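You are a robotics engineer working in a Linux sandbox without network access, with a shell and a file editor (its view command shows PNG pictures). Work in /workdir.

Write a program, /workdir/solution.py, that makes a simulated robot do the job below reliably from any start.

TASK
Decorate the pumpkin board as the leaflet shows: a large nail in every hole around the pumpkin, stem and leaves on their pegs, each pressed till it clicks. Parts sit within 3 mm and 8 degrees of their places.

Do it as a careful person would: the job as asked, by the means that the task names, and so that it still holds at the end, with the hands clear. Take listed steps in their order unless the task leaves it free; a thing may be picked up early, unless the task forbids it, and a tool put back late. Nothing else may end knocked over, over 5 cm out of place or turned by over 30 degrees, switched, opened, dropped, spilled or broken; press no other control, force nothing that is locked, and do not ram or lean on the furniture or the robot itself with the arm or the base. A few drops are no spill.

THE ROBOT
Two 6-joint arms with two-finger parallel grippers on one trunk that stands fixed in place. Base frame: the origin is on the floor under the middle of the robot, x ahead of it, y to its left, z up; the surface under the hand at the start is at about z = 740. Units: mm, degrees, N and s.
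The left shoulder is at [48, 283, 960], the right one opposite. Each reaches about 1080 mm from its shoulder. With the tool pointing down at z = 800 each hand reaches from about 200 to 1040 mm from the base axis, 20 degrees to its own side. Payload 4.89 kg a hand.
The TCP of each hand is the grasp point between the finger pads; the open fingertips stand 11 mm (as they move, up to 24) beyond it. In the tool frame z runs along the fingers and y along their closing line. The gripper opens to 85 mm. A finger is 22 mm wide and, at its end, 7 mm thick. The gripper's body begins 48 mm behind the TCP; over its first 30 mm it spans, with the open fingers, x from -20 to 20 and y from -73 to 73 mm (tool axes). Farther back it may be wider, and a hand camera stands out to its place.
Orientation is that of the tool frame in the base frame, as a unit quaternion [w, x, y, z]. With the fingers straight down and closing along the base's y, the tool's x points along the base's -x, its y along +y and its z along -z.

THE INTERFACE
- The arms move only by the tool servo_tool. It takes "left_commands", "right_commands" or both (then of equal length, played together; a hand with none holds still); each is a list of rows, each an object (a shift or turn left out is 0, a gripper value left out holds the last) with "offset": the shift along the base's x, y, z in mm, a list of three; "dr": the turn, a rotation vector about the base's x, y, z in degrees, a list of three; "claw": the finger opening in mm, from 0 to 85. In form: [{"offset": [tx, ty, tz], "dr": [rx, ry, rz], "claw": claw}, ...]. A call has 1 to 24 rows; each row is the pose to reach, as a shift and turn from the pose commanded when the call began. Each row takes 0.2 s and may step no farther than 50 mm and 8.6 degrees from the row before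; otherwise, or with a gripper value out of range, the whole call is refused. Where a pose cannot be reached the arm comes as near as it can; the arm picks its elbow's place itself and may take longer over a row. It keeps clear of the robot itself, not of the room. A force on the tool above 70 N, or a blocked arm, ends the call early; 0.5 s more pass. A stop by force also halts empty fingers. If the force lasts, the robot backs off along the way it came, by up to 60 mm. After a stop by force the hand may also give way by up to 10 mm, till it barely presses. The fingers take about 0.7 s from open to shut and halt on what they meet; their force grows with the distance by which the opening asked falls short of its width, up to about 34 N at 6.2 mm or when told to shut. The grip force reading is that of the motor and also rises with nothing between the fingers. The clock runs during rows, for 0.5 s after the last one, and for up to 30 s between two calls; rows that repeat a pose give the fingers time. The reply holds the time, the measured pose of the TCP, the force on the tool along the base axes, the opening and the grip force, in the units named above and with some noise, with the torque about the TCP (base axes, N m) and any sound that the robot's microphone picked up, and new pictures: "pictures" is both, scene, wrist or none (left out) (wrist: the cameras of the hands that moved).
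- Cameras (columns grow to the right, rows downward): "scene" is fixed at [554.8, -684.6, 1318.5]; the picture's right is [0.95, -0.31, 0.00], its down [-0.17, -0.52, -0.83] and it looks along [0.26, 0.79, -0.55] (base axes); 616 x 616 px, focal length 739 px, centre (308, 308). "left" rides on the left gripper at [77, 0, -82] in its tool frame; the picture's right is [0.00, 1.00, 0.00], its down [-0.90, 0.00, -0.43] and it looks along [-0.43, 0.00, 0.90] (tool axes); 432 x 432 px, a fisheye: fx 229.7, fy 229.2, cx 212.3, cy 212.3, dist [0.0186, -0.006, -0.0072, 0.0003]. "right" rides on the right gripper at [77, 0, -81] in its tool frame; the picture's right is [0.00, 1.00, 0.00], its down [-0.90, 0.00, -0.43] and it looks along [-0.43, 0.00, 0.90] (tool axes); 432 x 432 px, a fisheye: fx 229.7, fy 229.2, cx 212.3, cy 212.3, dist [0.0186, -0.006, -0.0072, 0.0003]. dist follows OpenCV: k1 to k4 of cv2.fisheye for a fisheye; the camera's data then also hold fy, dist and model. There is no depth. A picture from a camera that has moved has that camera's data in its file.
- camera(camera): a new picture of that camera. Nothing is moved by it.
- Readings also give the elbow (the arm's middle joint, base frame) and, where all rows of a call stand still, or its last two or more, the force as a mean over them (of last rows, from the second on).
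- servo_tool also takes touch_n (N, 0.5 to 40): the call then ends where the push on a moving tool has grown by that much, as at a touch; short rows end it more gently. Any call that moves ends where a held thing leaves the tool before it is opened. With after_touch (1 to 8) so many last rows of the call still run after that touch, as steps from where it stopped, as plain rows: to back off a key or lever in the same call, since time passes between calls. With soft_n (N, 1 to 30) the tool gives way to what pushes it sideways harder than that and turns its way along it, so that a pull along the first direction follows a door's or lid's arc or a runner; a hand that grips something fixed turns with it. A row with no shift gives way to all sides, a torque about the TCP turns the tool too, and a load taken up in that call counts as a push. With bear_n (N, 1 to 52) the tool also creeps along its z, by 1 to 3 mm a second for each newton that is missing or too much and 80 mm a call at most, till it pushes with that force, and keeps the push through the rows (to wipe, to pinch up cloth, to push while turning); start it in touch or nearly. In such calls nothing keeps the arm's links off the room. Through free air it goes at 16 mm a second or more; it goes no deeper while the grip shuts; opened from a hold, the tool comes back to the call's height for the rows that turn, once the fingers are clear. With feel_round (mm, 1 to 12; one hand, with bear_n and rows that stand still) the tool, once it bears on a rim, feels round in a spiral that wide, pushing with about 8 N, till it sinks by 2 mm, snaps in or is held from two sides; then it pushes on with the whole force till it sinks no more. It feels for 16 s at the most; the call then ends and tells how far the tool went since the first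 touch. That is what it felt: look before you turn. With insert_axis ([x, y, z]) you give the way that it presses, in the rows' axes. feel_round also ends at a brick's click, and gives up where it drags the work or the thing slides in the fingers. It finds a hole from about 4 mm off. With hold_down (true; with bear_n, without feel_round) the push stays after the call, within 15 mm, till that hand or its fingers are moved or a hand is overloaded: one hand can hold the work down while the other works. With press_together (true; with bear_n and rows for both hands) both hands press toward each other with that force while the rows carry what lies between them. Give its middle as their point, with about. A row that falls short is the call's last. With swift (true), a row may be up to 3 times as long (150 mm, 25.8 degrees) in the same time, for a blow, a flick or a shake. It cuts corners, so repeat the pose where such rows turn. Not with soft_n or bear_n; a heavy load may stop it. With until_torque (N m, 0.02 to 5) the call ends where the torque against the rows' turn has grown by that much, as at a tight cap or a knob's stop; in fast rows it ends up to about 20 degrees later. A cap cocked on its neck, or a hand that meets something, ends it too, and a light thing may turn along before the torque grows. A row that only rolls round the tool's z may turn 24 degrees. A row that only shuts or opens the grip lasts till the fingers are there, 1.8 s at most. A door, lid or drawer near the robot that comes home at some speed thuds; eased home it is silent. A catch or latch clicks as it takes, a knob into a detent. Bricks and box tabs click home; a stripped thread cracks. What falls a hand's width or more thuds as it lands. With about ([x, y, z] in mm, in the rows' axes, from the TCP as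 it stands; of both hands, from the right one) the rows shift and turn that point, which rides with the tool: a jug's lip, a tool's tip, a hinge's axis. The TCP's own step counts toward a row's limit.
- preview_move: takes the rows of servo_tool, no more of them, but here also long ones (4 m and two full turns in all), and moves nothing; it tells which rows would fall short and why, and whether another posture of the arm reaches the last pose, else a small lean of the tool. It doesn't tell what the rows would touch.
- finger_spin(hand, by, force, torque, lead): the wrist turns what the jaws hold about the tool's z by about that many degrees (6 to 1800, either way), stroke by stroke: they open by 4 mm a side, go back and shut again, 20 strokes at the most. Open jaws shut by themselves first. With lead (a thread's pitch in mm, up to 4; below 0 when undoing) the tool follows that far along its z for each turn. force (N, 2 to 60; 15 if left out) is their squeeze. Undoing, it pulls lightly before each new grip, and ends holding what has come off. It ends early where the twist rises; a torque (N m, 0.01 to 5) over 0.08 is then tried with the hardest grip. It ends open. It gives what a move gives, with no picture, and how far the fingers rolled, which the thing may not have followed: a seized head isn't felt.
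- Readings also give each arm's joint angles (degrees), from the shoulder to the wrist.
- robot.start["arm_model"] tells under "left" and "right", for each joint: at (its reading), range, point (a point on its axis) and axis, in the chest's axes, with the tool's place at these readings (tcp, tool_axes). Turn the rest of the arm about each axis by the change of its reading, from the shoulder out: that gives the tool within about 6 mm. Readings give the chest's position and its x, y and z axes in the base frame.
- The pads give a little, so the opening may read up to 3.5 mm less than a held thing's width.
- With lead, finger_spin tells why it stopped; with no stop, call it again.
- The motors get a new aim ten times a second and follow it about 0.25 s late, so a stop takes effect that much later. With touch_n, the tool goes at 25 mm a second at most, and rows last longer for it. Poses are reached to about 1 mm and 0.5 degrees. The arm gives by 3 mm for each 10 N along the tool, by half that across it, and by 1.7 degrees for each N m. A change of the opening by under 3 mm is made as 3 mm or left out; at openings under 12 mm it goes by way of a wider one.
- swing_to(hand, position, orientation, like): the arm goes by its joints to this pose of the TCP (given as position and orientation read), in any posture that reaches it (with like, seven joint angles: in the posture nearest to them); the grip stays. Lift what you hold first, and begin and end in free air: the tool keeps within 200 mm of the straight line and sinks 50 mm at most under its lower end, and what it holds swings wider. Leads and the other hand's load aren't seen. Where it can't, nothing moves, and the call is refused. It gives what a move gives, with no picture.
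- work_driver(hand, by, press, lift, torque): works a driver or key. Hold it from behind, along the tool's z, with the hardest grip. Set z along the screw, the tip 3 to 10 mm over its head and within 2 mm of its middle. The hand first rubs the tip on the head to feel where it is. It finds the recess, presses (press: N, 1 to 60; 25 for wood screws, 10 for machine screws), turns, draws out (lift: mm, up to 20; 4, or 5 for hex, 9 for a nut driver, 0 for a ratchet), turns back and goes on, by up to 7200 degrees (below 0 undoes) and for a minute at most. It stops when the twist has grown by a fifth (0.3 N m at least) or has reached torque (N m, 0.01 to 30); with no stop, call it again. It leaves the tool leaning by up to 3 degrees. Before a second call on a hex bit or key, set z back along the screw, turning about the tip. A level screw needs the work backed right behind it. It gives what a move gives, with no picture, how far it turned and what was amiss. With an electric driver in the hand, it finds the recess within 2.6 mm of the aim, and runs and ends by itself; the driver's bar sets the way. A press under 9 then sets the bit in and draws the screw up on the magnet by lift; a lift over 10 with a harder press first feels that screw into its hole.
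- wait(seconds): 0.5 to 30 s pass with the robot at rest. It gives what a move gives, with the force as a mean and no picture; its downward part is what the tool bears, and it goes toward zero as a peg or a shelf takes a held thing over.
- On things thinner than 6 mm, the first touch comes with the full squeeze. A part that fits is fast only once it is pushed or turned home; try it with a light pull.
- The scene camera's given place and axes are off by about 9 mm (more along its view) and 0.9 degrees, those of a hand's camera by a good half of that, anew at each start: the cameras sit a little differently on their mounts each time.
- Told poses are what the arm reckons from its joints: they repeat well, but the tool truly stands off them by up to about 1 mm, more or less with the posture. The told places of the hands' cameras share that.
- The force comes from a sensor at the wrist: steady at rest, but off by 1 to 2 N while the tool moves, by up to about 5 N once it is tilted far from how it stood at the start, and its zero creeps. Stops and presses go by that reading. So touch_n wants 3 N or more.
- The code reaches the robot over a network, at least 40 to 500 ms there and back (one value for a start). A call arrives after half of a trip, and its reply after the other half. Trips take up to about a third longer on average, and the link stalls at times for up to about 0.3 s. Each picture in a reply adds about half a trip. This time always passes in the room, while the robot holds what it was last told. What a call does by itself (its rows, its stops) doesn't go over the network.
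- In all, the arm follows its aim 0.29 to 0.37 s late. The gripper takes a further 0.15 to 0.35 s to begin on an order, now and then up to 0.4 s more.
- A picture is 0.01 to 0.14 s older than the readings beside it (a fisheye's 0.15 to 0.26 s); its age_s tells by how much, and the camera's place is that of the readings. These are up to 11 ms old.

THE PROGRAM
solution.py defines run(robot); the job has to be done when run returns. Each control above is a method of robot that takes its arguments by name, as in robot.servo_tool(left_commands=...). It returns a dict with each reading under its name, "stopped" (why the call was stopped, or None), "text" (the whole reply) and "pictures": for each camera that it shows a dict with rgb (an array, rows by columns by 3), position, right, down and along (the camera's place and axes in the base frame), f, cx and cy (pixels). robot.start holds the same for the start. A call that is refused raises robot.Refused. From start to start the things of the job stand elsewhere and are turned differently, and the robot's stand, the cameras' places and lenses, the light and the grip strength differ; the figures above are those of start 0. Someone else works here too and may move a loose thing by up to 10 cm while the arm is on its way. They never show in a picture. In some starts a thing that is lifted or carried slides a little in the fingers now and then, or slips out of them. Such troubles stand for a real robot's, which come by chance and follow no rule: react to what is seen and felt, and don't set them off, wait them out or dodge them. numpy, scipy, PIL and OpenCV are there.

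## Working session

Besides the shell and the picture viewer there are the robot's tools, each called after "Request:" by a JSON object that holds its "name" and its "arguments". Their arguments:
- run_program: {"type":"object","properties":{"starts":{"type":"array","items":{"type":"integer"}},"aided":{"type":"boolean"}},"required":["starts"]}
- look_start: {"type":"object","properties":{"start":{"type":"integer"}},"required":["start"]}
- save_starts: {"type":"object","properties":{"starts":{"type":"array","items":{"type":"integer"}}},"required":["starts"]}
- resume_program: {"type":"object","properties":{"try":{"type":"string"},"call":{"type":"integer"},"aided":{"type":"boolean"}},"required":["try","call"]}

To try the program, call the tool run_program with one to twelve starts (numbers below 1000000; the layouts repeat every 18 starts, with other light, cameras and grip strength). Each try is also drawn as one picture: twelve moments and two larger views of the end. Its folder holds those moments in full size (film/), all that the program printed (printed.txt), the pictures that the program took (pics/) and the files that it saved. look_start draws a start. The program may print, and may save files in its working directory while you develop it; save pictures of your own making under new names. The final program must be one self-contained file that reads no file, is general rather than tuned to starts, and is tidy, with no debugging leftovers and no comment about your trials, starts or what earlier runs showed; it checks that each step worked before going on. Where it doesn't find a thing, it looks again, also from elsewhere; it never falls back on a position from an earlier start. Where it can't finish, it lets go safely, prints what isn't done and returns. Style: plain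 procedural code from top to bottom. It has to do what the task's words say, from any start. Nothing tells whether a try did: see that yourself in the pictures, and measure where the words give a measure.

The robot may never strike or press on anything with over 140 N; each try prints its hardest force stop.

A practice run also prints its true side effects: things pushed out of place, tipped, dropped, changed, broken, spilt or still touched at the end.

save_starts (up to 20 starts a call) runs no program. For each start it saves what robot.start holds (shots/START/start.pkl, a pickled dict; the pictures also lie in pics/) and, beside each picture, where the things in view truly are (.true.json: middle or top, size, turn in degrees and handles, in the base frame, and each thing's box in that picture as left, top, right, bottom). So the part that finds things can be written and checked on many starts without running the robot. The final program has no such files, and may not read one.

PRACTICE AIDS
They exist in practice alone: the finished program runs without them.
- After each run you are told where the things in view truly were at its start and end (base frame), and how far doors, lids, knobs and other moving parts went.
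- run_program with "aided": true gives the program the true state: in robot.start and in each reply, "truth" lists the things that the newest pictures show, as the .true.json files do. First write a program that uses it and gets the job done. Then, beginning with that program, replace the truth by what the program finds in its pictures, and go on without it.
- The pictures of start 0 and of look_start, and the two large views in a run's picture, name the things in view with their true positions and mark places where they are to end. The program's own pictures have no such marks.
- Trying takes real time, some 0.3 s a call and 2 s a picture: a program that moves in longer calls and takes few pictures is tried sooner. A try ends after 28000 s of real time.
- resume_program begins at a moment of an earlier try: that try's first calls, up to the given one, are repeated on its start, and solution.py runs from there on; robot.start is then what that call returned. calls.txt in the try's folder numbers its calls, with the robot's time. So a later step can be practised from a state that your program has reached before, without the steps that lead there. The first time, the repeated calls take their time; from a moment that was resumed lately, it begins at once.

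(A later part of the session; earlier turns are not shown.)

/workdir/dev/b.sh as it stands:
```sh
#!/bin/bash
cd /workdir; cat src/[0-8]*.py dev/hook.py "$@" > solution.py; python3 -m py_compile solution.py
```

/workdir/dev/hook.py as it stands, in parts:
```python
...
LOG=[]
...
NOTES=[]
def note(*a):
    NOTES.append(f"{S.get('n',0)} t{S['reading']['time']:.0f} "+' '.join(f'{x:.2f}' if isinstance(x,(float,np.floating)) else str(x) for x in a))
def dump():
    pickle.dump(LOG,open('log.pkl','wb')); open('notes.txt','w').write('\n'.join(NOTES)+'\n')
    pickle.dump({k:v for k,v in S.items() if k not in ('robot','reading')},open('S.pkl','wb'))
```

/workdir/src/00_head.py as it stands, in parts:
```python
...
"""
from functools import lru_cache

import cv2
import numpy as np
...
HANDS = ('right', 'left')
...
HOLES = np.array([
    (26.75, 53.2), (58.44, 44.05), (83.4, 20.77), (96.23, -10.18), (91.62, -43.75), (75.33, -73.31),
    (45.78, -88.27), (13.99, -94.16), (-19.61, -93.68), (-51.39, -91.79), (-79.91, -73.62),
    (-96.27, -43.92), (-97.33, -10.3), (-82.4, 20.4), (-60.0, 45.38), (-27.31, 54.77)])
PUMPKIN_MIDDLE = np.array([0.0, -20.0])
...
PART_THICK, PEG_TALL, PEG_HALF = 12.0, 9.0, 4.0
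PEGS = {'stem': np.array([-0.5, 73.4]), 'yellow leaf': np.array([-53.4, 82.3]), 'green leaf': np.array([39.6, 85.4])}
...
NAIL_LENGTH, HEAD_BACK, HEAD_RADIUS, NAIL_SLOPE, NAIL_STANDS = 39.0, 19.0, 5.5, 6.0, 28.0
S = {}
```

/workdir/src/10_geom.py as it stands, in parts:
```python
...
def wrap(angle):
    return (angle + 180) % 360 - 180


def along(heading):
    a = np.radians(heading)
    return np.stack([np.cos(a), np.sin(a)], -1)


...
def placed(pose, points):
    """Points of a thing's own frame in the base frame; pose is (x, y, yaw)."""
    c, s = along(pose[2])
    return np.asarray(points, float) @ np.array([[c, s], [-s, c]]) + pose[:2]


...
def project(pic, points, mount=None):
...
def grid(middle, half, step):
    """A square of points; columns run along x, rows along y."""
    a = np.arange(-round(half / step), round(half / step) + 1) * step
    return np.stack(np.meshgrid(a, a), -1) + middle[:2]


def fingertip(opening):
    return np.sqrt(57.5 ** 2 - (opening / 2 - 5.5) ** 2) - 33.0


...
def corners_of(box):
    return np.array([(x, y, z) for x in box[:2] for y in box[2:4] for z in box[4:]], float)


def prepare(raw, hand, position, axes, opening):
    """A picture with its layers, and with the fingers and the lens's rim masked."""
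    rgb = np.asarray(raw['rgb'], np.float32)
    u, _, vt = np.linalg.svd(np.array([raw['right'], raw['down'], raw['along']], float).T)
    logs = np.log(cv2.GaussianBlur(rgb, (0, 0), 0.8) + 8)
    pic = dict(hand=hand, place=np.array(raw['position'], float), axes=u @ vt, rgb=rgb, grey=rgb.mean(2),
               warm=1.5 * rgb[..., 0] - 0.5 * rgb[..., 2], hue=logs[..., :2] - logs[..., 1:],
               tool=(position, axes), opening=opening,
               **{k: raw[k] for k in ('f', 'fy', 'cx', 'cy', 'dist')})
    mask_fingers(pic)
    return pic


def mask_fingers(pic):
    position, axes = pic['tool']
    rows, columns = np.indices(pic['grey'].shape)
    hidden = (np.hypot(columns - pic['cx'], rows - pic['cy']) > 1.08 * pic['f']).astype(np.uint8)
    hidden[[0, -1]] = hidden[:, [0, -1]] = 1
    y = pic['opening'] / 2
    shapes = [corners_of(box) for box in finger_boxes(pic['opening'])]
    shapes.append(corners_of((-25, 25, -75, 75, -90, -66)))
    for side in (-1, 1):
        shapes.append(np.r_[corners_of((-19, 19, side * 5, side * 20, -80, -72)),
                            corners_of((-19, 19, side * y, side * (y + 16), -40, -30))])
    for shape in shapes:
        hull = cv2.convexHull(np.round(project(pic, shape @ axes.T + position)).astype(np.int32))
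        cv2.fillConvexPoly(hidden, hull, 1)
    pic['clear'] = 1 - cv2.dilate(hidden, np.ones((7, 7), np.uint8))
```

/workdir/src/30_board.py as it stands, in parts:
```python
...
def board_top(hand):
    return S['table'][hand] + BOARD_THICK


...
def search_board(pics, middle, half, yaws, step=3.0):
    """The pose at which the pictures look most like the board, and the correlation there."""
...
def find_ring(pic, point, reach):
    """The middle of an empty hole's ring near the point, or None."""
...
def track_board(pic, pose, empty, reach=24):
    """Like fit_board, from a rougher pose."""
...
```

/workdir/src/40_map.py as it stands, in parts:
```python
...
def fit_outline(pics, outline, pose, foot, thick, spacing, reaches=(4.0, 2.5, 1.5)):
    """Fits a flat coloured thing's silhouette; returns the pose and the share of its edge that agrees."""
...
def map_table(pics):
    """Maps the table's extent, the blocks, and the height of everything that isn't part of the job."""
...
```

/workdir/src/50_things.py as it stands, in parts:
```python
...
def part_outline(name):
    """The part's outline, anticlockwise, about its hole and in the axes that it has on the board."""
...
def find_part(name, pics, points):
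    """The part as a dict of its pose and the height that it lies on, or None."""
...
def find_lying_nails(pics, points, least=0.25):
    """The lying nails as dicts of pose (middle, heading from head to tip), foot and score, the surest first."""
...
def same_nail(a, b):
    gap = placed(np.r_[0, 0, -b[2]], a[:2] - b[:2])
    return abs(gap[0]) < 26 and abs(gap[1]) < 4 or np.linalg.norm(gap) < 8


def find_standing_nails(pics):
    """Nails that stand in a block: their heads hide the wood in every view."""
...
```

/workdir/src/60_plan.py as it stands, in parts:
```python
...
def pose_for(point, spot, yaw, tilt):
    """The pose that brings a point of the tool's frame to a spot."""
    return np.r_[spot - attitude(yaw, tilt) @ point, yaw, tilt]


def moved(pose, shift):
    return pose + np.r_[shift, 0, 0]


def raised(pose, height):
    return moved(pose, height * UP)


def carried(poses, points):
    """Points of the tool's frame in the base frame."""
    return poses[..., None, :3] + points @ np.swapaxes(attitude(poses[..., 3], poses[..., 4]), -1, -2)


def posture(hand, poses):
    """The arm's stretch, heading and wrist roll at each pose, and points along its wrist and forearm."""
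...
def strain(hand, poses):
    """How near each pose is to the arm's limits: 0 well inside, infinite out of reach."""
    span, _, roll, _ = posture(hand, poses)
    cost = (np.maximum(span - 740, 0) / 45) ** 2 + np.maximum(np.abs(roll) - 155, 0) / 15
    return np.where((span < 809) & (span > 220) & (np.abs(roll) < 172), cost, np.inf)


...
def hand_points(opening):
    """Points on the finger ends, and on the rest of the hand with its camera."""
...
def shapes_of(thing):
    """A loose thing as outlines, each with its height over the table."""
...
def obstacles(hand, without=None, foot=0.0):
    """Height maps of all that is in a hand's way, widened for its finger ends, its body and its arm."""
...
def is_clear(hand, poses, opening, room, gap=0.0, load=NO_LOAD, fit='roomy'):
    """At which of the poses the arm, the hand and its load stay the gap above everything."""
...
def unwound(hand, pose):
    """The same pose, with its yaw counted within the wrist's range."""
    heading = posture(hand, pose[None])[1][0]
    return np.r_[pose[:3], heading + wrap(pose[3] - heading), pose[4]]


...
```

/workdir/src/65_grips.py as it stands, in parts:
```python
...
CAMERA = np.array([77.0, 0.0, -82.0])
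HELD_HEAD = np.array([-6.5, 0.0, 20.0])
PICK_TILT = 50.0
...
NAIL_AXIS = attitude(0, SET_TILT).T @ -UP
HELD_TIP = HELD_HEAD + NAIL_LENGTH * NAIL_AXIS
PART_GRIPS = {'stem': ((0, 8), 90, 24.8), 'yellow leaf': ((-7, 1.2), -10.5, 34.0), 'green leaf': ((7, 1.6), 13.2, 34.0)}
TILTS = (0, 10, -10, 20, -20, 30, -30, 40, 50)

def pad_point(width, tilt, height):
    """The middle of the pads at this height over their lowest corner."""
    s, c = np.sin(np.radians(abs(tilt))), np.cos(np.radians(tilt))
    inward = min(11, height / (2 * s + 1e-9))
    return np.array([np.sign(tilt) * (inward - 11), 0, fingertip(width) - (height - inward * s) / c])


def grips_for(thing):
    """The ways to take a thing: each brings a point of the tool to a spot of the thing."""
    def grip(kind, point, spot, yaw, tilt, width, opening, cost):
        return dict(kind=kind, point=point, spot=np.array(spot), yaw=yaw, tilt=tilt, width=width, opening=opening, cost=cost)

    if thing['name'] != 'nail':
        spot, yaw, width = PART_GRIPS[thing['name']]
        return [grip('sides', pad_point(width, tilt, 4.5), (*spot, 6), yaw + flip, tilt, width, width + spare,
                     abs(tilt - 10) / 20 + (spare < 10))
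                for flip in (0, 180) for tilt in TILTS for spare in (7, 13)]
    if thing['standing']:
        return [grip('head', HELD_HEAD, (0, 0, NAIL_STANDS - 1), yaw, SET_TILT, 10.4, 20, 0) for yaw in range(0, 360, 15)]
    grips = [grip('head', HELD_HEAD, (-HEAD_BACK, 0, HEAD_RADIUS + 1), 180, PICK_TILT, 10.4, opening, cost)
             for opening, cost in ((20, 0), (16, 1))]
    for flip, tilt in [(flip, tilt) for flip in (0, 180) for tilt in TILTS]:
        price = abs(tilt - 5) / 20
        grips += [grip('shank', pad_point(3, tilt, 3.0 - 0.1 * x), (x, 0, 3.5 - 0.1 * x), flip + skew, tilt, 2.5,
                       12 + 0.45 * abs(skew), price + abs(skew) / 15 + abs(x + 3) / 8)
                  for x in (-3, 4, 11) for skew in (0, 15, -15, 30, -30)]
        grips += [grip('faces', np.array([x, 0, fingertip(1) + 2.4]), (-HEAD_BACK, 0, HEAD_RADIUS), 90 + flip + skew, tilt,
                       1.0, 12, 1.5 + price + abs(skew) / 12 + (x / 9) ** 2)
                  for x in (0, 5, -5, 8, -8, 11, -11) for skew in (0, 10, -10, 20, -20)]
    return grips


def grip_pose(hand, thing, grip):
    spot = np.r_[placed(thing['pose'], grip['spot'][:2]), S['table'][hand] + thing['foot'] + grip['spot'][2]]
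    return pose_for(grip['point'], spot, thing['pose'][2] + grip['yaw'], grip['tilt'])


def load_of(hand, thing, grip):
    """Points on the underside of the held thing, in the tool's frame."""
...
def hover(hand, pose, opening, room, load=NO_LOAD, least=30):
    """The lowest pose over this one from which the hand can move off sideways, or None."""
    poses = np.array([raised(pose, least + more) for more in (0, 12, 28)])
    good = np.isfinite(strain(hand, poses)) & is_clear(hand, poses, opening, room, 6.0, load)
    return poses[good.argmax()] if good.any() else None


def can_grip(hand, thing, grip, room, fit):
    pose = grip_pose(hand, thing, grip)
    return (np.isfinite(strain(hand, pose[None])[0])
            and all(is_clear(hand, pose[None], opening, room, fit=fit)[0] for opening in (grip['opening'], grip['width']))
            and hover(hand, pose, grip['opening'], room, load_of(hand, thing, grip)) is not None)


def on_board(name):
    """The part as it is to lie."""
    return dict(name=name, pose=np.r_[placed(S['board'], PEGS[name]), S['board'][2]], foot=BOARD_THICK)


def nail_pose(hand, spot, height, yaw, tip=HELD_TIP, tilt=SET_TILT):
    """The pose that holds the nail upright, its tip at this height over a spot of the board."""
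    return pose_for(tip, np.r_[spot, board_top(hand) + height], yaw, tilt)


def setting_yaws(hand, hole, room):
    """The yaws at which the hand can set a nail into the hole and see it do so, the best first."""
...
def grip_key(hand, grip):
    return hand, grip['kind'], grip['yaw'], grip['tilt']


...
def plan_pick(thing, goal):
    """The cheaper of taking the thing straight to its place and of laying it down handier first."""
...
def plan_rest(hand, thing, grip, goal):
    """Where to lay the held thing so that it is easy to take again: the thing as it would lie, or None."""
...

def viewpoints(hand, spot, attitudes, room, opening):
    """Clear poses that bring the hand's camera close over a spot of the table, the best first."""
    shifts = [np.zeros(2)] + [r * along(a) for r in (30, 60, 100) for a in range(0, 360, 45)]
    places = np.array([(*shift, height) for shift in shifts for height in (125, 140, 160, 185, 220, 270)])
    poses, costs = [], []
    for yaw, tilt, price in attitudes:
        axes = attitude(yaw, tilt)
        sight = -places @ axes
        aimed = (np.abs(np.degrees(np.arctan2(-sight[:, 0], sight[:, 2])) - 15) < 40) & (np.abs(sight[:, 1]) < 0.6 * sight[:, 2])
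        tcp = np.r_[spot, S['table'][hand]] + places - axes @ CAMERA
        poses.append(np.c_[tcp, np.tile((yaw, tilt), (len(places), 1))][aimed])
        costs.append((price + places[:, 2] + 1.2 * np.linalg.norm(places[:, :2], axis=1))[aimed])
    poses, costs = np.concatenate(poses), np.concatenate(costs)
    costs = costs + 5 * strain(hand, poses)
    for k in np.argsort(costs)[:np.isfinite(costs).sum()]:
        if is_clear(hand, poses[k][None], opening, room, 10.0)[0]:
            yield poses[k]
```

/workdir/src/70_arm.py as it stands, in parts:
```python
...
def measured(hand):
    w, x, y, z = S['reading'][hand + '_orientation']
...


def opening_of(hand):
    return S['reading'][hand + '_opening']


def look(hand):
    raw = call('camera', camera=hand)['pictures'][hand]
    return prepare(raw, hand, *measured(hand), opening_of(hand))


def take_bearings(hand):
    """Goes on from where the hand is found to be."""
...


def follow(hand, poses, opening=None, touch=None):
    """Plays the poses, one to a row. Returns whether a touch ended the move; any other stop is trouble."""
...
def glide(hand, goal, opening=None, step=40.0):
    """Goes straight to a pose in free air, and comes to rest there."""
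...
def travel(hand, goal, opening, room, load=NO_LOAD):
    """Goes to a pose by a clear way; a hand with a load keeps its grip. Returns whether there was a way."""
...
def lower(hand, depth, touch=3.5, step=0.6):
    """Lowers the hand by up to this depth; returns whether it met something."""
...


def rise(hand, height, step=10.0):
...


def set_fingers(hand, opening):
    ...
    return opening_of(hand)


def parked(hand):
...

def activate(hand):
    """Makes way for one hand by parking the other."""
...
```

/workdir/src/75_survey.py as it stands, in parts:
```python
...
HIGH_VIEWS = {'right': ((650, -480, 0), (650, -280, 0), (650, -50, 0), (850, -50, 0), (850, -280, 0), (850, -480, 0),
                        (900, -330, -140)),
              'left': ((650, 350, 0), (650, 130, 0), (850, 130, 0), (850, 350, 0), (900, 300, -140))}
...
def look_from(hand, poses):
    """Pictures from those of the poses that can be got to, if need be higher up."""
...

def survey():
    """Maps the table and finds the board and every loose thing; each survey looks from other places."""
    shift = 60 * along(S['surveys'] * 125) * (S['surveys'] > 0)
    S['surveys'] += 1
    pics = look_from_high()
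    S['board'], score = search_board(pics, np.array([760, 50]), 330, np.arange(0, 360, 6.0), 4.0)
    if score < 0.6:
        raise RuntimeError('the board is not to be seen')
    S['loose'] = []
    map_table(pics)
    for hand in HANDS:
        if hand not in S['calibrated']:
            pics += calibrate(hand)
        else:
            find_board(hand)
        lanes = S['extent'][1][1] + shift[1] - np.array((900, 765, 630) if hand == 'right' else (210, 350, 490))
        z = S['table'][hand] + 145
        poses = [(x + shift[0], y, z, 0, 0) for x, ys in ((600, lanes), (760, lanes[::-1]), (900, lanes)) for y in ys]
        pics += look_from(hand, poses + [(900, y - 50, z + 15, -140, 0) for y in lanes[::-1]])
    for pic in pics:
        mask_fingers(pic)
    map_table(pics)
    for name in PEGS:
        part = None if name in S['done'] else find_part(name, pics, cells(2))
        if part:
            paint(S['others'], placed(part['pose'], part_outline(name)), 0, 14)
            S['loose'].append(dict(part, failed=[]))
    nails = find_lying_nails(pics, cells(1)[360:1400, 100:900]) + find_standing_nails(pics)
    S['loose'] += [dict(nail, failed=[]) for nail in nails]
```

```bash
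cd /workdir; python3 - <<'EOF'
p='src/75_survey.py'; s=open(p).read()
s=s.replace("(900, -330, -140)),","(900, -560, -90), (900, -330, -140)),")
s=s.replace('''def survey():''','''def empty_holes():
    return [k for k in range(len(HOLES)) if k not in S['done']]


def follow_board(pic):
    """Takes the board's pose from a close picture; returns the rings that it shows, or None."""
    fit = track_board(pic, S['board'], empty_holes())
    if fit is None:
        return None
    S['board'] = fit[0]
    return fit[1]


def find_board(hand):
    """Looks at the board from above and finds its pose anew; returns the picture."""
    for dx, dy, height in ((60, 0, 150), (20, 40, 220), (0, -40, 270)):
        middle = placed(S['board'], PUMPKIN_MIDDLE)
        for pic in look_from(hand, [(middle[0] + dx, middle[1] + dy, S['table'][hand] + height, 0, 0)]):
            if follow_board(pic) is not None:
                return pic
            rough, score = search_board([pic], middle, 130, np.arange(0, 360, 6.0))
            if score > 0.6:
                S['board'] = rough
    raise RuntimeError('the board is not to be seen')


def search_around(hand, spot):
    """Looks about a spot for things that were moved or dropped, and adds them to the known ones."""
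    activate(hand)
    room, pics = obstacles(hand), []
    heading = posture(hand, S['pose'][hand][None])[1][0]
    attitudes = [(heading + yaw, tilt, abs(yaw) / 10 + abs(tilt) / 3) for yaw in range(-160, 161, 40) for tilt in (0, 25, -25)]
    for shift in [(0, 0)] + [75 * along(bearing) for bearing in (45, 135, 225, 315)]:
        poses = islice(viewpoints(hand, spot + shift, attitudes, room, 85, 160), 5)
        if any(travel(hand, pose, 85, room) for pose in poses):
            pics.append(look(hand))
    for name in PEGS:
        part = None if name in S['done'] or not pics else find_part(name, pics, grid(spot, 190, 2.0))
        if part:
            S['loose'] = [thing for thing in S['loose'] if thing['name'] != name] + [dict(part, failed=[])]
    for nail in find_lying_nails(pics, grid(spot, 160, 1.0)) if pics else []:
        if not any(thing['name'] == 'nail' and same_nail(nail['pose'], thing['pose']) for thing in S['loose']):
            S['loose'].append(dict(nail, failed=[]))


def survey():''')
open(p,'w').write(s)
p='src/00_head.py'; s=open(p).read()
s=s.replace("from functools import lru_cache\n","from functools import lru_cache\nfrom itertools import islice\n")
open(p,'w').write(s)
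p='src/65_grips.py'; s=open(p).read()
s=s.replace("def viewpoints(hand, spot, attitudes, room, opening):","def viewpoints(hand, spot, attitudes, room, opening, lowest=125):")
s=s.replace("for height in (125, 140, 160, 185, 220, 270)])","for height in lowest + np.array([0, 15, 35, 60, 95, 145])])")
s=s.replace("HELD_HEAD = np.array([-6.5, 0.0, 20.0])","HELD_HEAD = np.array([-7.3, 0.0, 20.6])")
s=s.replace("(-HEAD_BACK, 0, HEAD_RADIUS + 1), 180","(-HEAD_BACK, 0, HEAD_RADIUS), 180")
s=s.replace('''PART_GRIPS = {'stem': ((0, 8), 90, 24.8), 'yellow leaf': ((-7, 1.2), -10.5, 34.0), 'green leaf': ((7, 1.6), 13.2, 34.0)}
''','''PART_GRIPS = {'stem': (('sides', (0, 8), 90, 24.8), ('ends', (-9, 14), 0, 54.0)),
              'yellow leaf': (('sides', (-7, 1.2), -10.5, 34.0), ('ends', (-14.7, 3.5), 78.6, 63.5)),
              'green leaf': (('sides', (7, 1.6), 13.2, 34.0), ('ends', (14.2, 3.3), 103.2, 63.5))}
''')
s=s.replace('''        spot, yaw, width = PART_GRIPS[thing['name']]
        return [grip('sides', pad_point(width, tilt, 4.5), (*spot, 6), yaw + flip, tilt, width, width + spare,
                     abs(tilt - 10) / 20 + (spare < 10))
                for flip in (0, 180) for tilt in TILTS for spare in (7, 13)]
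''','''        return [grip(kind, pad_point(width, tilt, 4.5), (*spot, 6), yaw + flip, tilt, width, width + spare,
                     abs(tilt - 10) / 20 + (spare < 10) + 3 * (kind == 'ends'))
                for kind, spot, yaw, width in PART_GRIPS[thing['name']]
                for flip in (0, 180) for tilt in TILTS for spare in (7, 13)]
''')
open(p,'w').write(s)
p='src/70_arm.py'; s=open(p).read()
s=s.replace('''    return prepare(raw, hand, *measured(hand), opening_of(hand))
''','''    pic = prepare(raw, hand, *measured(hand), opening_of(hand))
    for hole in set(S['done']) - set(PEGS):
        foot = np.r_[placed(S['board'], HOLES[hole]), board_top(hand)]
        for box in ((-2.5, 2.5, -2.5, 2.5, 0, NAIL_STANDS), (-6, 6, -6, 6, NAIL_STANDS - 2, NAIL_STANDS + 1)):
            cv2.fillConvexPoly(pic['clear'], hull_of(pic, foot + corners_of(box)), 0)
    return pic
''')
open(p,'w').write(s)
p='src/10_geom.py'; s=open(p).read()
s=s.replace('''        hull = cv2.convexHull(np.round(project(pic, shape @ axes.T + position)).astype(np.int32))
        cv2.fillConvexPoly(hidden, hull, 1)
''','''        cv2.fillConvexPoly(hidden, hull_of(pic, shape @ axes.T + position), 1)
''')
s=s.replace('''def prepare(''','''def hull_of(pic, points):
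    return cv2.convexHull(np.round(project(pic, points)).astype(np.int32))


def prepare(''')
open(p,'w').write(s)
p='src/75_survey.py'; s=open(p).read()
s=s.replace('''    for pic in pics:
        mask_fingers(pic)
    map_table(pics)
    for name''','''    map_table(pics)
    for name''')
open(p,'w').write(s)
EOF
cat > src/80_act.py <<'EOF'


# ---------------------------------------------------------------- taking and laying down

LOOK_OPENING = 50


def forget(thing):
    S['loose'] = [other for other in S['loose'] if other is not thing]


def look_closely(hand, thing, grip):
    """Looks at the thing with the hand turned as it is to grip; returns whether it is still there."""
    room, pose = obstacles(hand), grip_pose(hand, thing, grip)
    opening = max(LOOK_OPENING, grip['opening'] + 8)
    middle = np.mean(shapes_of(thing)[0][0], 0)
    pics = []
    if any(travel(hand, view, opening, room) for view in islice(viewpoints(hand, middle, [(*pose[3:], 0)], room, opening), 5)):
        pics.append(look(hand))
    for width in (opening, grip['opening']):
        over = hover(hand, pose, width, room)
        if over is not None and travel(hand, over, width, room):
            pics.append(look(hand))
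            break
    if not pics:
        raise RuntimeError(f"there is no way to the {thing['name']}")
    if thing['name'] != 'nail':
        found = [find_part(thing['name'], pics, grid(middle, 80, 2.0))]
    else:
        found = find_standing_nails(pics) if thing['standing'] else find_lying_nails(pics, grid(middle, 50, 1.0), 0.3)
        others = [other for other in S['loose'] if other is not thing and other['name'] == 'nail' and other['score'] > 0.5]
        found = [nail for nail in found if np.linalg.norm(nail['pose'][:2] - middle) < 35
                 and not any(same_nail(nail['pose'], other['pose']) for other in others)]
    note('look', thing['name'], thing['pose'], thing['score'], '->', [(f['pose'].round(1).tolist(), round(float(f['score']), 2), round(float(f.get('doubt', f.get('agreement', 0))), 2)) for f in found if f])
    if not any(found):
        return False
    thing.update(found[0])
    return True


def take(hand, thing, grip):
    """Grips the thing and lifts it; returns whether the fingers hold it as planned."""
    room, pose = obstacles(hand, thing, thing['foot']), grip_pose(hand, thing, grip)
    if not can_grip(hand, thing, grip, room, 'tight'):
        return False
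    load = load_of(hand, thing, grip)
    over = hover(hand, pose, grip['opening'], room, load)
    if not travel(hand, over, grip['opening'], room):
        return False
    pose = unwound(hand, pose)
    on_ground = grip['kind'] != 'faces' and not thing.get('standing')
    ends = carried(pose, hand_points(round(grip['opening']))[0])
    floor = ends[:, 2].min() - S['table'][hand] - thing['foot'] if on_ground else 0.0
    touched = lower(hand, over[2] - pose[2] - 4, 6.0, 4.0) or lower(hand, 4 + (floor + 2.5) * on_ground)
    height = S['pose'][hand][2] - pose[2] + floor
    note('take', hand, grip['kind'], grip['tilt'], grip['yaw'], 'touched', touched, height, measured(hand)[0] - pose[:3])
    if height < 2.5:
        if touched:
            rise(hand, max(floor, 0.4))
        width = set_fingers(hand, 0)
        note('width', width, S['reading'][hand + '_gripper_force'])
        if abs(width - grip['width']) < 2.6:
            forget(thing)
            S['held'] = dict(thing=thing, grip=grip, load=load, width=width, low=S['pose'][hand][2] - S['table'][hand] - thing['foot'])
            rise(hand, over[2] - pose[2], 5.0)
            return True
        set_fingers(hand, grip['opening'])
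    rise(hand, over[2] - S['pose'][hand][2])
    return False


def carry(hand, goal):
    held = S['held']
    if not travel(hand, goal, held['width'], obstacles(hand), held['load']):
        raise RuntimeError(f"there is no way to carry the {held['thing']['name']}")
    if abs(opening_of(hand) - held['width']) > 1.5:
        raise RuntimeError(f"the {held['thing']['name']} has slipped")


def let_go(hand, lift=30):
    set_fingers(hand, S['held']['grip']['opening'])
    S['held'] = None
    rise(hand, lift, 6.0)


def lay_down(hand, goal):
    """Lays the held thing on a free spot, turned so that it is easy to take."""
    thing, grip = S['held']['thing'], S['held']['grip']
    if grip['kind'] == 'head':
        thing = dict(thing, standing=False)
        grip = grips_for(thing)[0]
    lying = plan_rest(hand, thing, grip, goal)
    if lying is None:
        raise RuntimeError('there is no free spot on the table')
    pose = grip_pose(hand, lying, grip)
    carry(hand, raised(pose, 35))
    lower(hand, 28, 5.0, 3.0) or lower(hand, 7.5)
    note('laid', lying['pose'], S['pose'][hand][2] - pose[2], opening_of(hand))
    let_go(hand)
    S['loose'].insert(0, dict(lying, score=1.0))


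# ---------------------------------------------------------------- setting things into the board

def press_home(hand, spot, top):
    """Presses on the top of a thing with the shut fingers, harder and harder, till it clicks."""
    room = obstacles(hand)
    poses = np.array([pose_for(np.array([0, 0, fingertip(0)]), np.r_[spot, board_top(hand) + top], yaw, tilt)
                      for yaw in range(-180, 180, 15) for tilt in (0, -8, 8, -16, 16, -25, 25)])
    costs = strain(hand, raised(poses, 25)) + np.abs(poses[:, 4]) / 4 + np.abs(wrap(poses[:, 3] - S['pose'][hand][3])) / 90
    for pose in poses[np.argsort(costs)[:20]]:
        if is_clear(hand, raised(pose, 6)[None], 0, room)[0] and travel(hand, raised(pose, 25), 0, room):
            if lower(hand, 15, 6.0, 3.0) or lower(hand, 14):
                start = S['pose'][hand]
                for _ in range(5):
                    if not S['clicked']:
                        rise(hand, -3.2, 0.8)
                        note('press', measured(hand)[0] - pose[:3], S['reading'][hand + '_wrist_force'], S['clicked'])
                rise(hand, start[2] - S['pose'][hand][2])
            rise(hand, 25)
            break
    return S['clicked']


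def set_nail(hand, hole):
    """Feels the held nail into the hole and presses it home; returns whether it clicked."""
    yaw = setting_yaws(hand, hole, obstacles(hand))[0]
    middle = placed(S['board'], PUMPKIN_MIDDLE) - 20 * along(yaw)
    carry(hand, nail_pose(hand, middle, 14, yaw))
    yaw = S['pose'][hand][3]
    rings = follow_board(look(hand))
    note('board', S['board'], rings and len(rings))
    if not (lower(hand, 8, 5.0, 2.0) or lower(hand, 12)):
        raise RuntimeError('the nail does not reach the board')
    drop = S['pose'][hand][2] - nail_pose(hand, middle, 0, yaw)[2]
    S['note'] = dict(hole=hole, drop=drop)
    look(hand)
    tip = HELD_TIP + drop * NAIL_AXIS
    rise(hand, 8)
    spot = placed(S['board'], HOLES[hole])
    carry(hand, nail_pose(hand, spot, 7, yaw, tip))
    pic = look(hand)
    rings = follow_board(pic)
    ring = find_ring(pic, placed(S['board'], HOLES[hole]), 3.0)
    note('nail', hole, 'yaw', yaw, 'drop', drop, 'ring', None if ring is None else placed(np.r_[0, 0, -yaw], ring - spot), 'board', placed(np.r_[0, 0, -yaw], placed(S['board'], HOLES[hole]) - spot), rings and len(rings))
    spot = placed(S['board'], HOLES[hole])
    for offset in ((0, 0), (1.8, 0), (-1.8, 0), (0.9, 1.6), (-0.9, -1.6), (0.9, -1.6), (-0.9, 1.6), (3.6, 0), (-3.6, 0)):
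        flat = nail_pose(hand, placed(np.r_[spot, yaw], offset), 0, yaw, tip)
        glide(hand, raised(flat, 2.5))
        lower(hand, 7, 3.0, 0.5)
        depth = flat[2] - S['pose'][hand][2]
        note('probe', offset, depth, placed(np.r_[0, 0, -yaw], (measured(hand)[0] - flat[:3])[:2]))
        if depth > 1.0:
            break
        rise(hand, 2.5)
    else:
        rise(hand, 10)
        return False
    S['clicked'] = False
    lower(hand, 21 - depth, 17.0, 0.8)
    note('pushed', flat[2] - S['pose'][hand][2], placed(np.r_[0, 0, -yaw], (measured(hand)[0] - flat[:3])[:2]), S['clicked'], S['reading'][hand + '_wrist_force'])
    let_go(hand, 20)
    S['done'].append(hole)
    return S['clicked'] or press_home(hand, spot, NAIL_STANDS)


def held_part(hand, pic, guess):
    """The held part's pose as the picture shows it, or None."""
    foot = measured(hand)[0][2] - S['table'][hand] - S['held']['low']
    pose, agreement = fit_outline([pic], part_outline(S['held']['thing']['name']), guess, foot, PART_THICK, 2)
    note('held', pose - guess, agreement)
    return pose if agreement > 0.3 else None


def set_part(hand, name):
    """Sets the held part on its peg and presses it home; returns whether it clicked."""
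    grip = S['held']['grip']
    home = grip_pose(hand, on_board(name), grip)
    home[2] = board_top(hand) + S['held']['low']
    carry(hand, raised(home, 30))
    home, part = unwound(hand, home), on_board(name)['pose']
    for height in (14, 11.5):
        pic = look(hand)
        rings = follow_board(pic)
        error = (measured(hand)[0] - home[:3])[:2]
        part = held_part(hand, pic, part + np.r_[error, 0])
        if part is None or rings is None:
            return False
        goal = on_board(name)['pose']
        spin = wrap(goal[2] - part[2])
        note('part', name, goal - part, len(rings))
        home = np.r_[placed(np.r_[goal[:2], spin], home[:2] + error - part[:2]), home[2], home[3] + spin, home[4]]
        part = goal
        glide(hand, raised(home, height))
    look(hand)
    lower(hand, 6, 3.0, 0.4)
    height = S['pose'][hand][2] - home[2]
    note('touch', height, measured(hand)[0] - home[:3])
    for radius in (0.8, 1.4, 2.0, 2.6):
        if height < PEG_TALL - 1.6:
            break
        top = raised(home, height - 1.3)
        turns = np.linspace(0, 720, 20)
        rows = [moved(top, np.r_[(radius - 0.6 + 0.6 * a / 720) * along(a), 0]) for a in turns]
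        follow(hand, [top] + rows + [top, top])
        note('wiggled', radius, measured(hand)[0] - home[:3], S['reading'][hand + '_wrist_force'])
        lower(hand, 3, 3.0, 0.4)
        height = S['pose'][hand][2] - home[2]
        note('then', height)
    if height >= PEG_TALL - 1.6:
        rise(hand, 20)
        return False
    S['clicked'] = False
    lower(hand, height + 7, 17.0, 0.7)
    note('pushed', measured(hand)[0] - home[:3], S['clicked'], S['reading'][hand + '_wrist_force'])
    let_go(hand)
    S['done'].append(name)
    return S['clicked'] or press_home(hand, on_board(name)['pose'][:2], PART_THICK)
EOF
cat > src/90_run.py <<'EOF'


# ---------------------------------------------------------------- the job

def choose(goal):
    """The thing to take next for this place and how to take it, or None."""
    things = [thing for thing in S['loose'] if thing['name'] == (goal if goal in PEGS else 'nail')]
    for thing in sorted(things, key=lambda thing: 0.3 * len(thing['failed']) - thing['score']):
        plan = plan_pick(thing, goal)
        if plan:
            return thing, *plan[1:]
    return None


def attempt(goal):
    """Takes one thing, and sets it into its place or lays it down handier."""
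    choice = choose(goal)
    if choice is None:
        survey()
        return
    thing, hand, grip, direct = choice
    note('GOAL', goal, hand, grip['kind'], grip['tilt'], direct)
    activate(hand)
    if not look_closely(hand, thing, grip):
        forget(thing)
        if thing['score'] > 0.5:
            search_around(hand, thing['pose'][:2])
    elif not take(hand, thing, grip):
        thing['failed'].append(grip_key(hand, grip))
    elif not direct:
        lay_down(hand, goal)
    elif not (set_part if goal in PEGS else set_nail)(hand, goal) and S['held']:
        lay_down(hand, goal)


def recover(goal):
    """After trouble: lays down what is still held, or looks for what was dropped."""
    hand = S['active']
    if S['held'] and abs(opening_of(hand) - S['held']['width']) < 1.5:
        lay_down(hand, goal)
    elif S['held']:
        spot = S['pose'][hand][:2]
        let_go(hand, 10)
        search_around(hand, spot)


def run(robot):
    S.update(robot=robot, reading=robot.start, clicked=False, told={}, pose={}, active=None, held=None, loose=[], done=[],
             calibrated=[], surveys=0, mount={hand: np.zeros(6) for hand in HANDS}, table={hand: 740.0 for hand in HANDS})
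    S['table hue'] = {}
    for hand in HANDS:
        take_bearings(hand)
    for hand in HANDS:
        glide(hand, parked(hand))
    survey()
    for goal in [*PEGS, *range(len(HOLES))]:
        for _ in range(8):
            try:
                attempt(goal)
            except RuntimeError as trouble:
                note('TROUBLE', trouble)
                recover(goal)
            if goal in S['done']:
                break
    activate(None)
    print('not done:', [goal for goal in [*PEGS, *range(len(HOLES))] if goal not in S['done']])
EOF
cat > dev/tail.py <<'EOF'
_run=run
def run(robot):
    t=time.process_time()
    try: _run(robot)
    finally:
        dump(); print('cpu',round(time.process_time()-t),'pics',len(LOG),'surveys',S.get('surveys'),'trouble',sum('TROUBLE' in n for n in NOTES))
EOF
dev/b.sh src/90_run.py dev/tail.py
```

```text
(no output)
```

Request:
{"name": "run_program", "arguments": {"starts": [7]}}

```text
start 7: the program ran to its end; ended at 2522 s after 1019 calls; force stops 0; side effects: none; picture: runs/013_start7/film.png
truly, at the start (base frame, mm): drilled pumpkin board middle [810.0, 25.0, 753.0], turned -90.0 degrees; large nail middle [605.0, 84.0, 743.0], turned -6.0 degrees; large nail middle [899.0, 293.0, 743.0], turned -29.0 degrees; large nail middle [961.0, 232.0, 743.0], turned 89.0 degrees; large nail middle [817.0, 180.0, 743.0], turned -118.0 degrees; large nail middle [589.0, -69.0, 743.0], turned -132.0 degrees; large nail middle [603.0, 177.0, 743.0], turned 159.0 degrees; large nail middle [860.0, 356.0, 743.0], turned 108.0 degrees; large nail middle [990.0, 315.0, 743.0], turned 93.0 degrees; large nail middle [817.0, -131.0, 743.0], turned 98.0 degrees; large nail middle [604.0, 6.0, 743.0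], turned -112.0 degrees; large nail middle [630.0, -118.0, 743.0], turned 66.0 degrees; large nail middle [893.0, -220.0, 743.0], turned 130.0 degrees; large nail middle [931.0, -283.0, 743.0], turned 35.0 degrees; large nail middle [523.0, -33.0, 743.0], turned 116.0 degrees; large nail middle [834.0, -265.0, 743.0], turned 45.0 degrees
truly, at the end (base frame, mm): drilled pumpkin board middle [810.0, 25.0, 753.0], turned -90.0 degrees; large nail middle [854.0, -35.0, 766.0], turned 174.0 degrees; large nail middle [715.0, 43.0, 766.0], turned 144.0 degrees; large nail middle [721.0, -22.0, 766.0], turned 177.0 degrees; large nail middle [817.0, 180.0, 743.0], turned -118.0 degrees; large nail middle [799.0, -72.0, 766.0], turned -175.0 degrees; large nail middle [717.0, 75.0, 766.0], turned 176.0 degrees; large nail middle [735.0, 104.0, 766.0], turned -173.0 degrees; large nail middle [736.0, -52.0, 766.0], turned 164.0 degrees; large nail middle [798.0, 122.0, 766.0], turned -116.0 degrees; large nail middle [863.0, -3.0, 766.0], turned 144.0 degrees; large nail middle [829.0, 107.0, 766.0], turned 95.0 degrees; large nail middle [831.0, -60.0, 766.0], turned -175.0 degrees; large nail middle [715.0, 10.0, 766.0], turned -145.0 degrees; large nail middle [765.0, 120.0, 766.0], turned 154.0 degrees; large nail middle [766.0, -68.0, 766.0], turned -175.0 degrees
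not done: ['stem', 14, 15]
cpu 164 pics 244 surveys 1 trouble 6
```

```bash
cd /workdir/runs/013_start7; cut -c1-210 notes.txt | head -120
```

```text
106 t216 GOAL stem right sides 10 True
111 t258 look stem [ 890.07 -134.52  164.77] 0.85 -> [([890.0, -135.2, 164.3], 0.94, 0.97)]
114 t267 take right sides 10 270 touched True 0.28 [ 0.15  0.02 -2.4 ]
116 t271 width 24.40 38.50
119 t278 held [ 0.83 -0.21  1.55] 0.73
123 t295 laid [ 540. -180.   40.] -0.50 24.40
125 t300 GOAL stem right sides 20 True
129 t304 look stem [ 540. -180.   40.] 1.00 -> [([539.9, -181.3, 40.6], 0.97, 0.98)]
132 t314 take right sides 20 270 touched True 0.36 [-0.49 -0.1  -2.26]
134 t317 width 23.20 38.70
138 t329 held [ 0.64 -0.2   0.88] 0.70
142 t346 laid [ 540. -180.   40.] -0.50 23.20
144 t350 GOAL stem right sides 20 True
148 t354 look stem [ 540. -180.   40.] 1.00 -> [([539.5, -180.4, 39.3], 0.94, 0.98)]
151 t363 take right sides 20 270 touched True -0.04 [-0.48  0.17 -2.66]
153 t366 width 23.20 38.60
157 t378 held [ 0.79 -0.89  1.26] 0.65
161 t395 laid [ 540. -180.   40.] -0.50 23.20
163 t400 GOAL stem right sides 20 True
167 t404 look stem [ 540. -180.   40.] 1.00 -> [([539.4, -180.7, 38.6], 0.94, 1.0)]
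170 t413 take right sides 20 270 touched True 0.36 [-0.06  0.17 -2.26]
172 t417 width 23.20 38.30
176 t429 held [ 0.78 -0.37  0.88] 0.71
180 t446 laid [ 540. -180.   40.] 0.34 23.20
182 t451 GOAL stem right sides 20 True
186 t455 look stem [ 540. -180.   40.] 1.00 -> [([539.3, -181.1, 39.1], 0.95, 1.0)]
189 t465 take right sides 20 270 touched True 0.36 [-0.27 -0.01 -2.26]
191 t469 width 23.20 38.80
193 t474 TEXT stopped in row 8 (right hand): the held thing left the tool; the commanded pose is now the measured one
193 t474 TROUBLE the right hand was stopped on its way
205 t490 GOAL stem right ends 30 False
209 t505 look stem [ 618.2  -134.14  119.37] 0.92 -> [([618.3, -134.0, 119.5], 0.96, 0.92)]
212 t515 take right ends 30 0 touched True 0.02 [ 0.18 -0.21 -4.17]
214 t520 width 54.00 38.70
218 t534 laid [ 540. -180.   40.] -0.50 54.00
220 t538 GOAL stem right sides 20 True
224 t544 look stem [ 540. -180.   40.] 1.00 -> [([541.0, -179.9, 40.3], 0.95, 1.0)]
227 t554 take right sides 20 270 touched True 0.26 [-0.32 -0.66 -2.36]
229 t557 width 23.70 39.10
233 t569 held [0.81 0.2  1.43] 0.80
237 t586 laid [ 540. -180.   40.] -0.50 23.70
239 t591 GOAL stem right sides 20 True
243 t594 look stem [ 540. -180.   40.] 1.00 -> [([539.9, -180.4, 39.9], 0.96, 0.97)]
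246 t603 take right sides 20 270 touched True 0.06 [ 0.21 -0.11 -2.56]
248 t607 width 23.70 38.80
252 t619 held [ 1.29 -0.24  1.42] 0.61
256 t636 laid [ 540. -180.   40.] -0.50 23.70
258 t640 GOAL yellow leaf left sides 10 True
263 t650 look yellow leaf [904.44 225.75  73.04] 0.96 -> [([904.3, 225.5, 73.4], 0.95, 0.93)]
266 t660 take left sides 10 169.50 touched True 0.06 [-0.44  0.15 -3.14]
268 t664 width 34.00 38.40
272 t675 held [-1.12  0.11 -0.52] 1.00
272 t675 part yellow leaf [0.95 0.06 0.54] 12
274 t677 held [0.15 0.35 0.03] 1.00
274 t677 part yellow leaf [-0.66  0.36  0.05] 8
277 t684 touch 7.80 [ 0.07 -0.16  7.8 ]
278 t690 wiggled 0.80 [-0.43 -0.26  6.8 ] [-0.1, 1.5, 0.2]
279 t693 then 3.50
280 t697 TEXT heard: snap
280 t697 pushed [-0.43  0.04 -0.3 ] True [-3.6, 1.4, 11.8]
282 t702 GOAL green leaf left sides 30 True
286 t708 look green leaf [647.43 304.52 193.56] 0.90 -> [([647.6, 304.5, 193.1], 0.97, 1.0)]
289 t717 take left sides 30 193.20 touched True -0.17 [-0.26 -0.07 -3.16]
291 t720 width 34.00 39.10
294 t728 held [ 0.46 -0.55 -0.89] 1.00
294 t728 part green leaf [-0.37 -0.49  0.78] 6
296 t731 held [-0.17 -0.25 -0.08] 0.98
296 t731 part green leaf [-0.02 -0.53  0.11] 6
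299 t737 touch 8.20 [-0.08 -0.07  8.2 ]
300 t743 wiggled 0.80 [-0.38 -0.27  6.8 ] [1.2, 1.1, 0.2]
301 t746 then 3.90
302 t750 TEXT heard: snap
302 t750 pushed [-0.38  0.03  0.1 ] True [-2.8, 2.1, 11.9]
304 t755 GOAL 0 left shank 0 False
308 t763 look nail [604.7    5.85 316.28] 0.79 -> [([604.2, 6.3, 315.8], 0.67, 0.37)]
311 t773 take left shank 0 0 touched True -0.05 [-0.07  0.59 -0.41]
313 t776 width 3.20 33.60
317 t790 laid [520. 140.  40.] -0.50 3.20
319 t794 GOAL 0 left head 50.00 True
324 t805 look nail [520. 140.  40.] 1.00 -> [([521.7, 140.6, 39.7], 0.7, 0.57)]
327 t814 take left head 50.00 180 touched True -0.01 [-0.08  0.24 -0.28]
329 t818 width 10.40 38.50
332 t826 board [809.94  25.43 270.25] 9
336 t836 TROUBLE there is no way to carry the nail
339 t849 laid [520. 140.  40.] -0.50 10.40
341 t854 GOAL 0 left head 50.00 True
345 t858 look nail [520. 140.  40.] 1.00 -> [([519.7, 139.1, 39.9], 0.71, 0.53)]
348 t867 take left head 50.00 180 touched True -0.11 [-0.57  0.16 -0.38]
350 t870 width 10.40 38.80
353 t879 board [810.03  25.06 270.26] 9
359 t890 nail 0 yaw -20.00 drop -0.15 ring [ 0.53 -0.15] board [ 0.5  -0.08] 8
361 t897 probe (0, 0) 4.50 [-0.22 -0.21]
362 t902 TEXT heard: snap
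362 t902 pushed 21.00 [ 0.35 -0.32] True [1.1, 0.9, 16.3]
364 t907 GOAL 1 left head 50.00 True
368 t915 look nail [605.79  84.03 285.18] 0.72 -> [([605.9, 83.7, 285.7], 0.66, 0.62)]
371 t924 take left head 50.00 180 touched True -0.31 [-0.63  0.47 -0.58]
373 t928 width 10.40 38.60
376 t936 board [810.34  24.94 270.27] 9
380 t946 TROUBLE there is no way to carry the nail
383 t960 laid [520. 120.  40.] -0.50 10.40
385 t964 GOAL 1 left head 50.00 True
389 t968 look nail [520. 120.  40.] 1.00 -> [([519.7, 120.1, 41.3], 0.7, 0.53)]
392 t978 take left head 50.00 180 touched True -0.11 [-0.07 -0.24 -0.38]
394 t981 width 10.40 38.70
397 t990 board [809.88  25.09 270.24] 9
403 t1002 nail 1 yaw -20.00 drop -0.35 ring [ 0.68 -0.55] board [ 0.73 -0.35] 5
405 t1008 probe (0, 0) 4.50 [-0.19  0.18]
406 t1013 TEXT heard: snap
406 t1013 pushed 21.00 [ 0.13 -0.13] True [-0.7, 1.0, 16.2]
408 t1017 GOAL 2 right shank 0 False
413 t1029 look nail [ 893.02 -219.74  198.2 ] 0.71 -> [([894.4, -219.5, 198.3], 0.56, 0.41)]
416 t1038 take right shank 0 180 touched True 0.13 [ 0.31 -0.71 -0.23]
418 t1041 width 2.80 33.30
422 t1057 laid [ 560. -280.   60.] -0.50 2.80
424 t1061 GOAL 2 right head 50.00 True
428 t1066 look nail [ 560. -280.   60.] 1.00 -> [([562.1, -278.9, 60.3], 0.64, 0.53)]
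431 t1076 take right head 50.00 180 touched True 0.37 [ 0.27 -0.69  0.1 ]
433 t1079 width 10.40 39.20
437 t1090 board [809.37  25.06 269.98] 10
```

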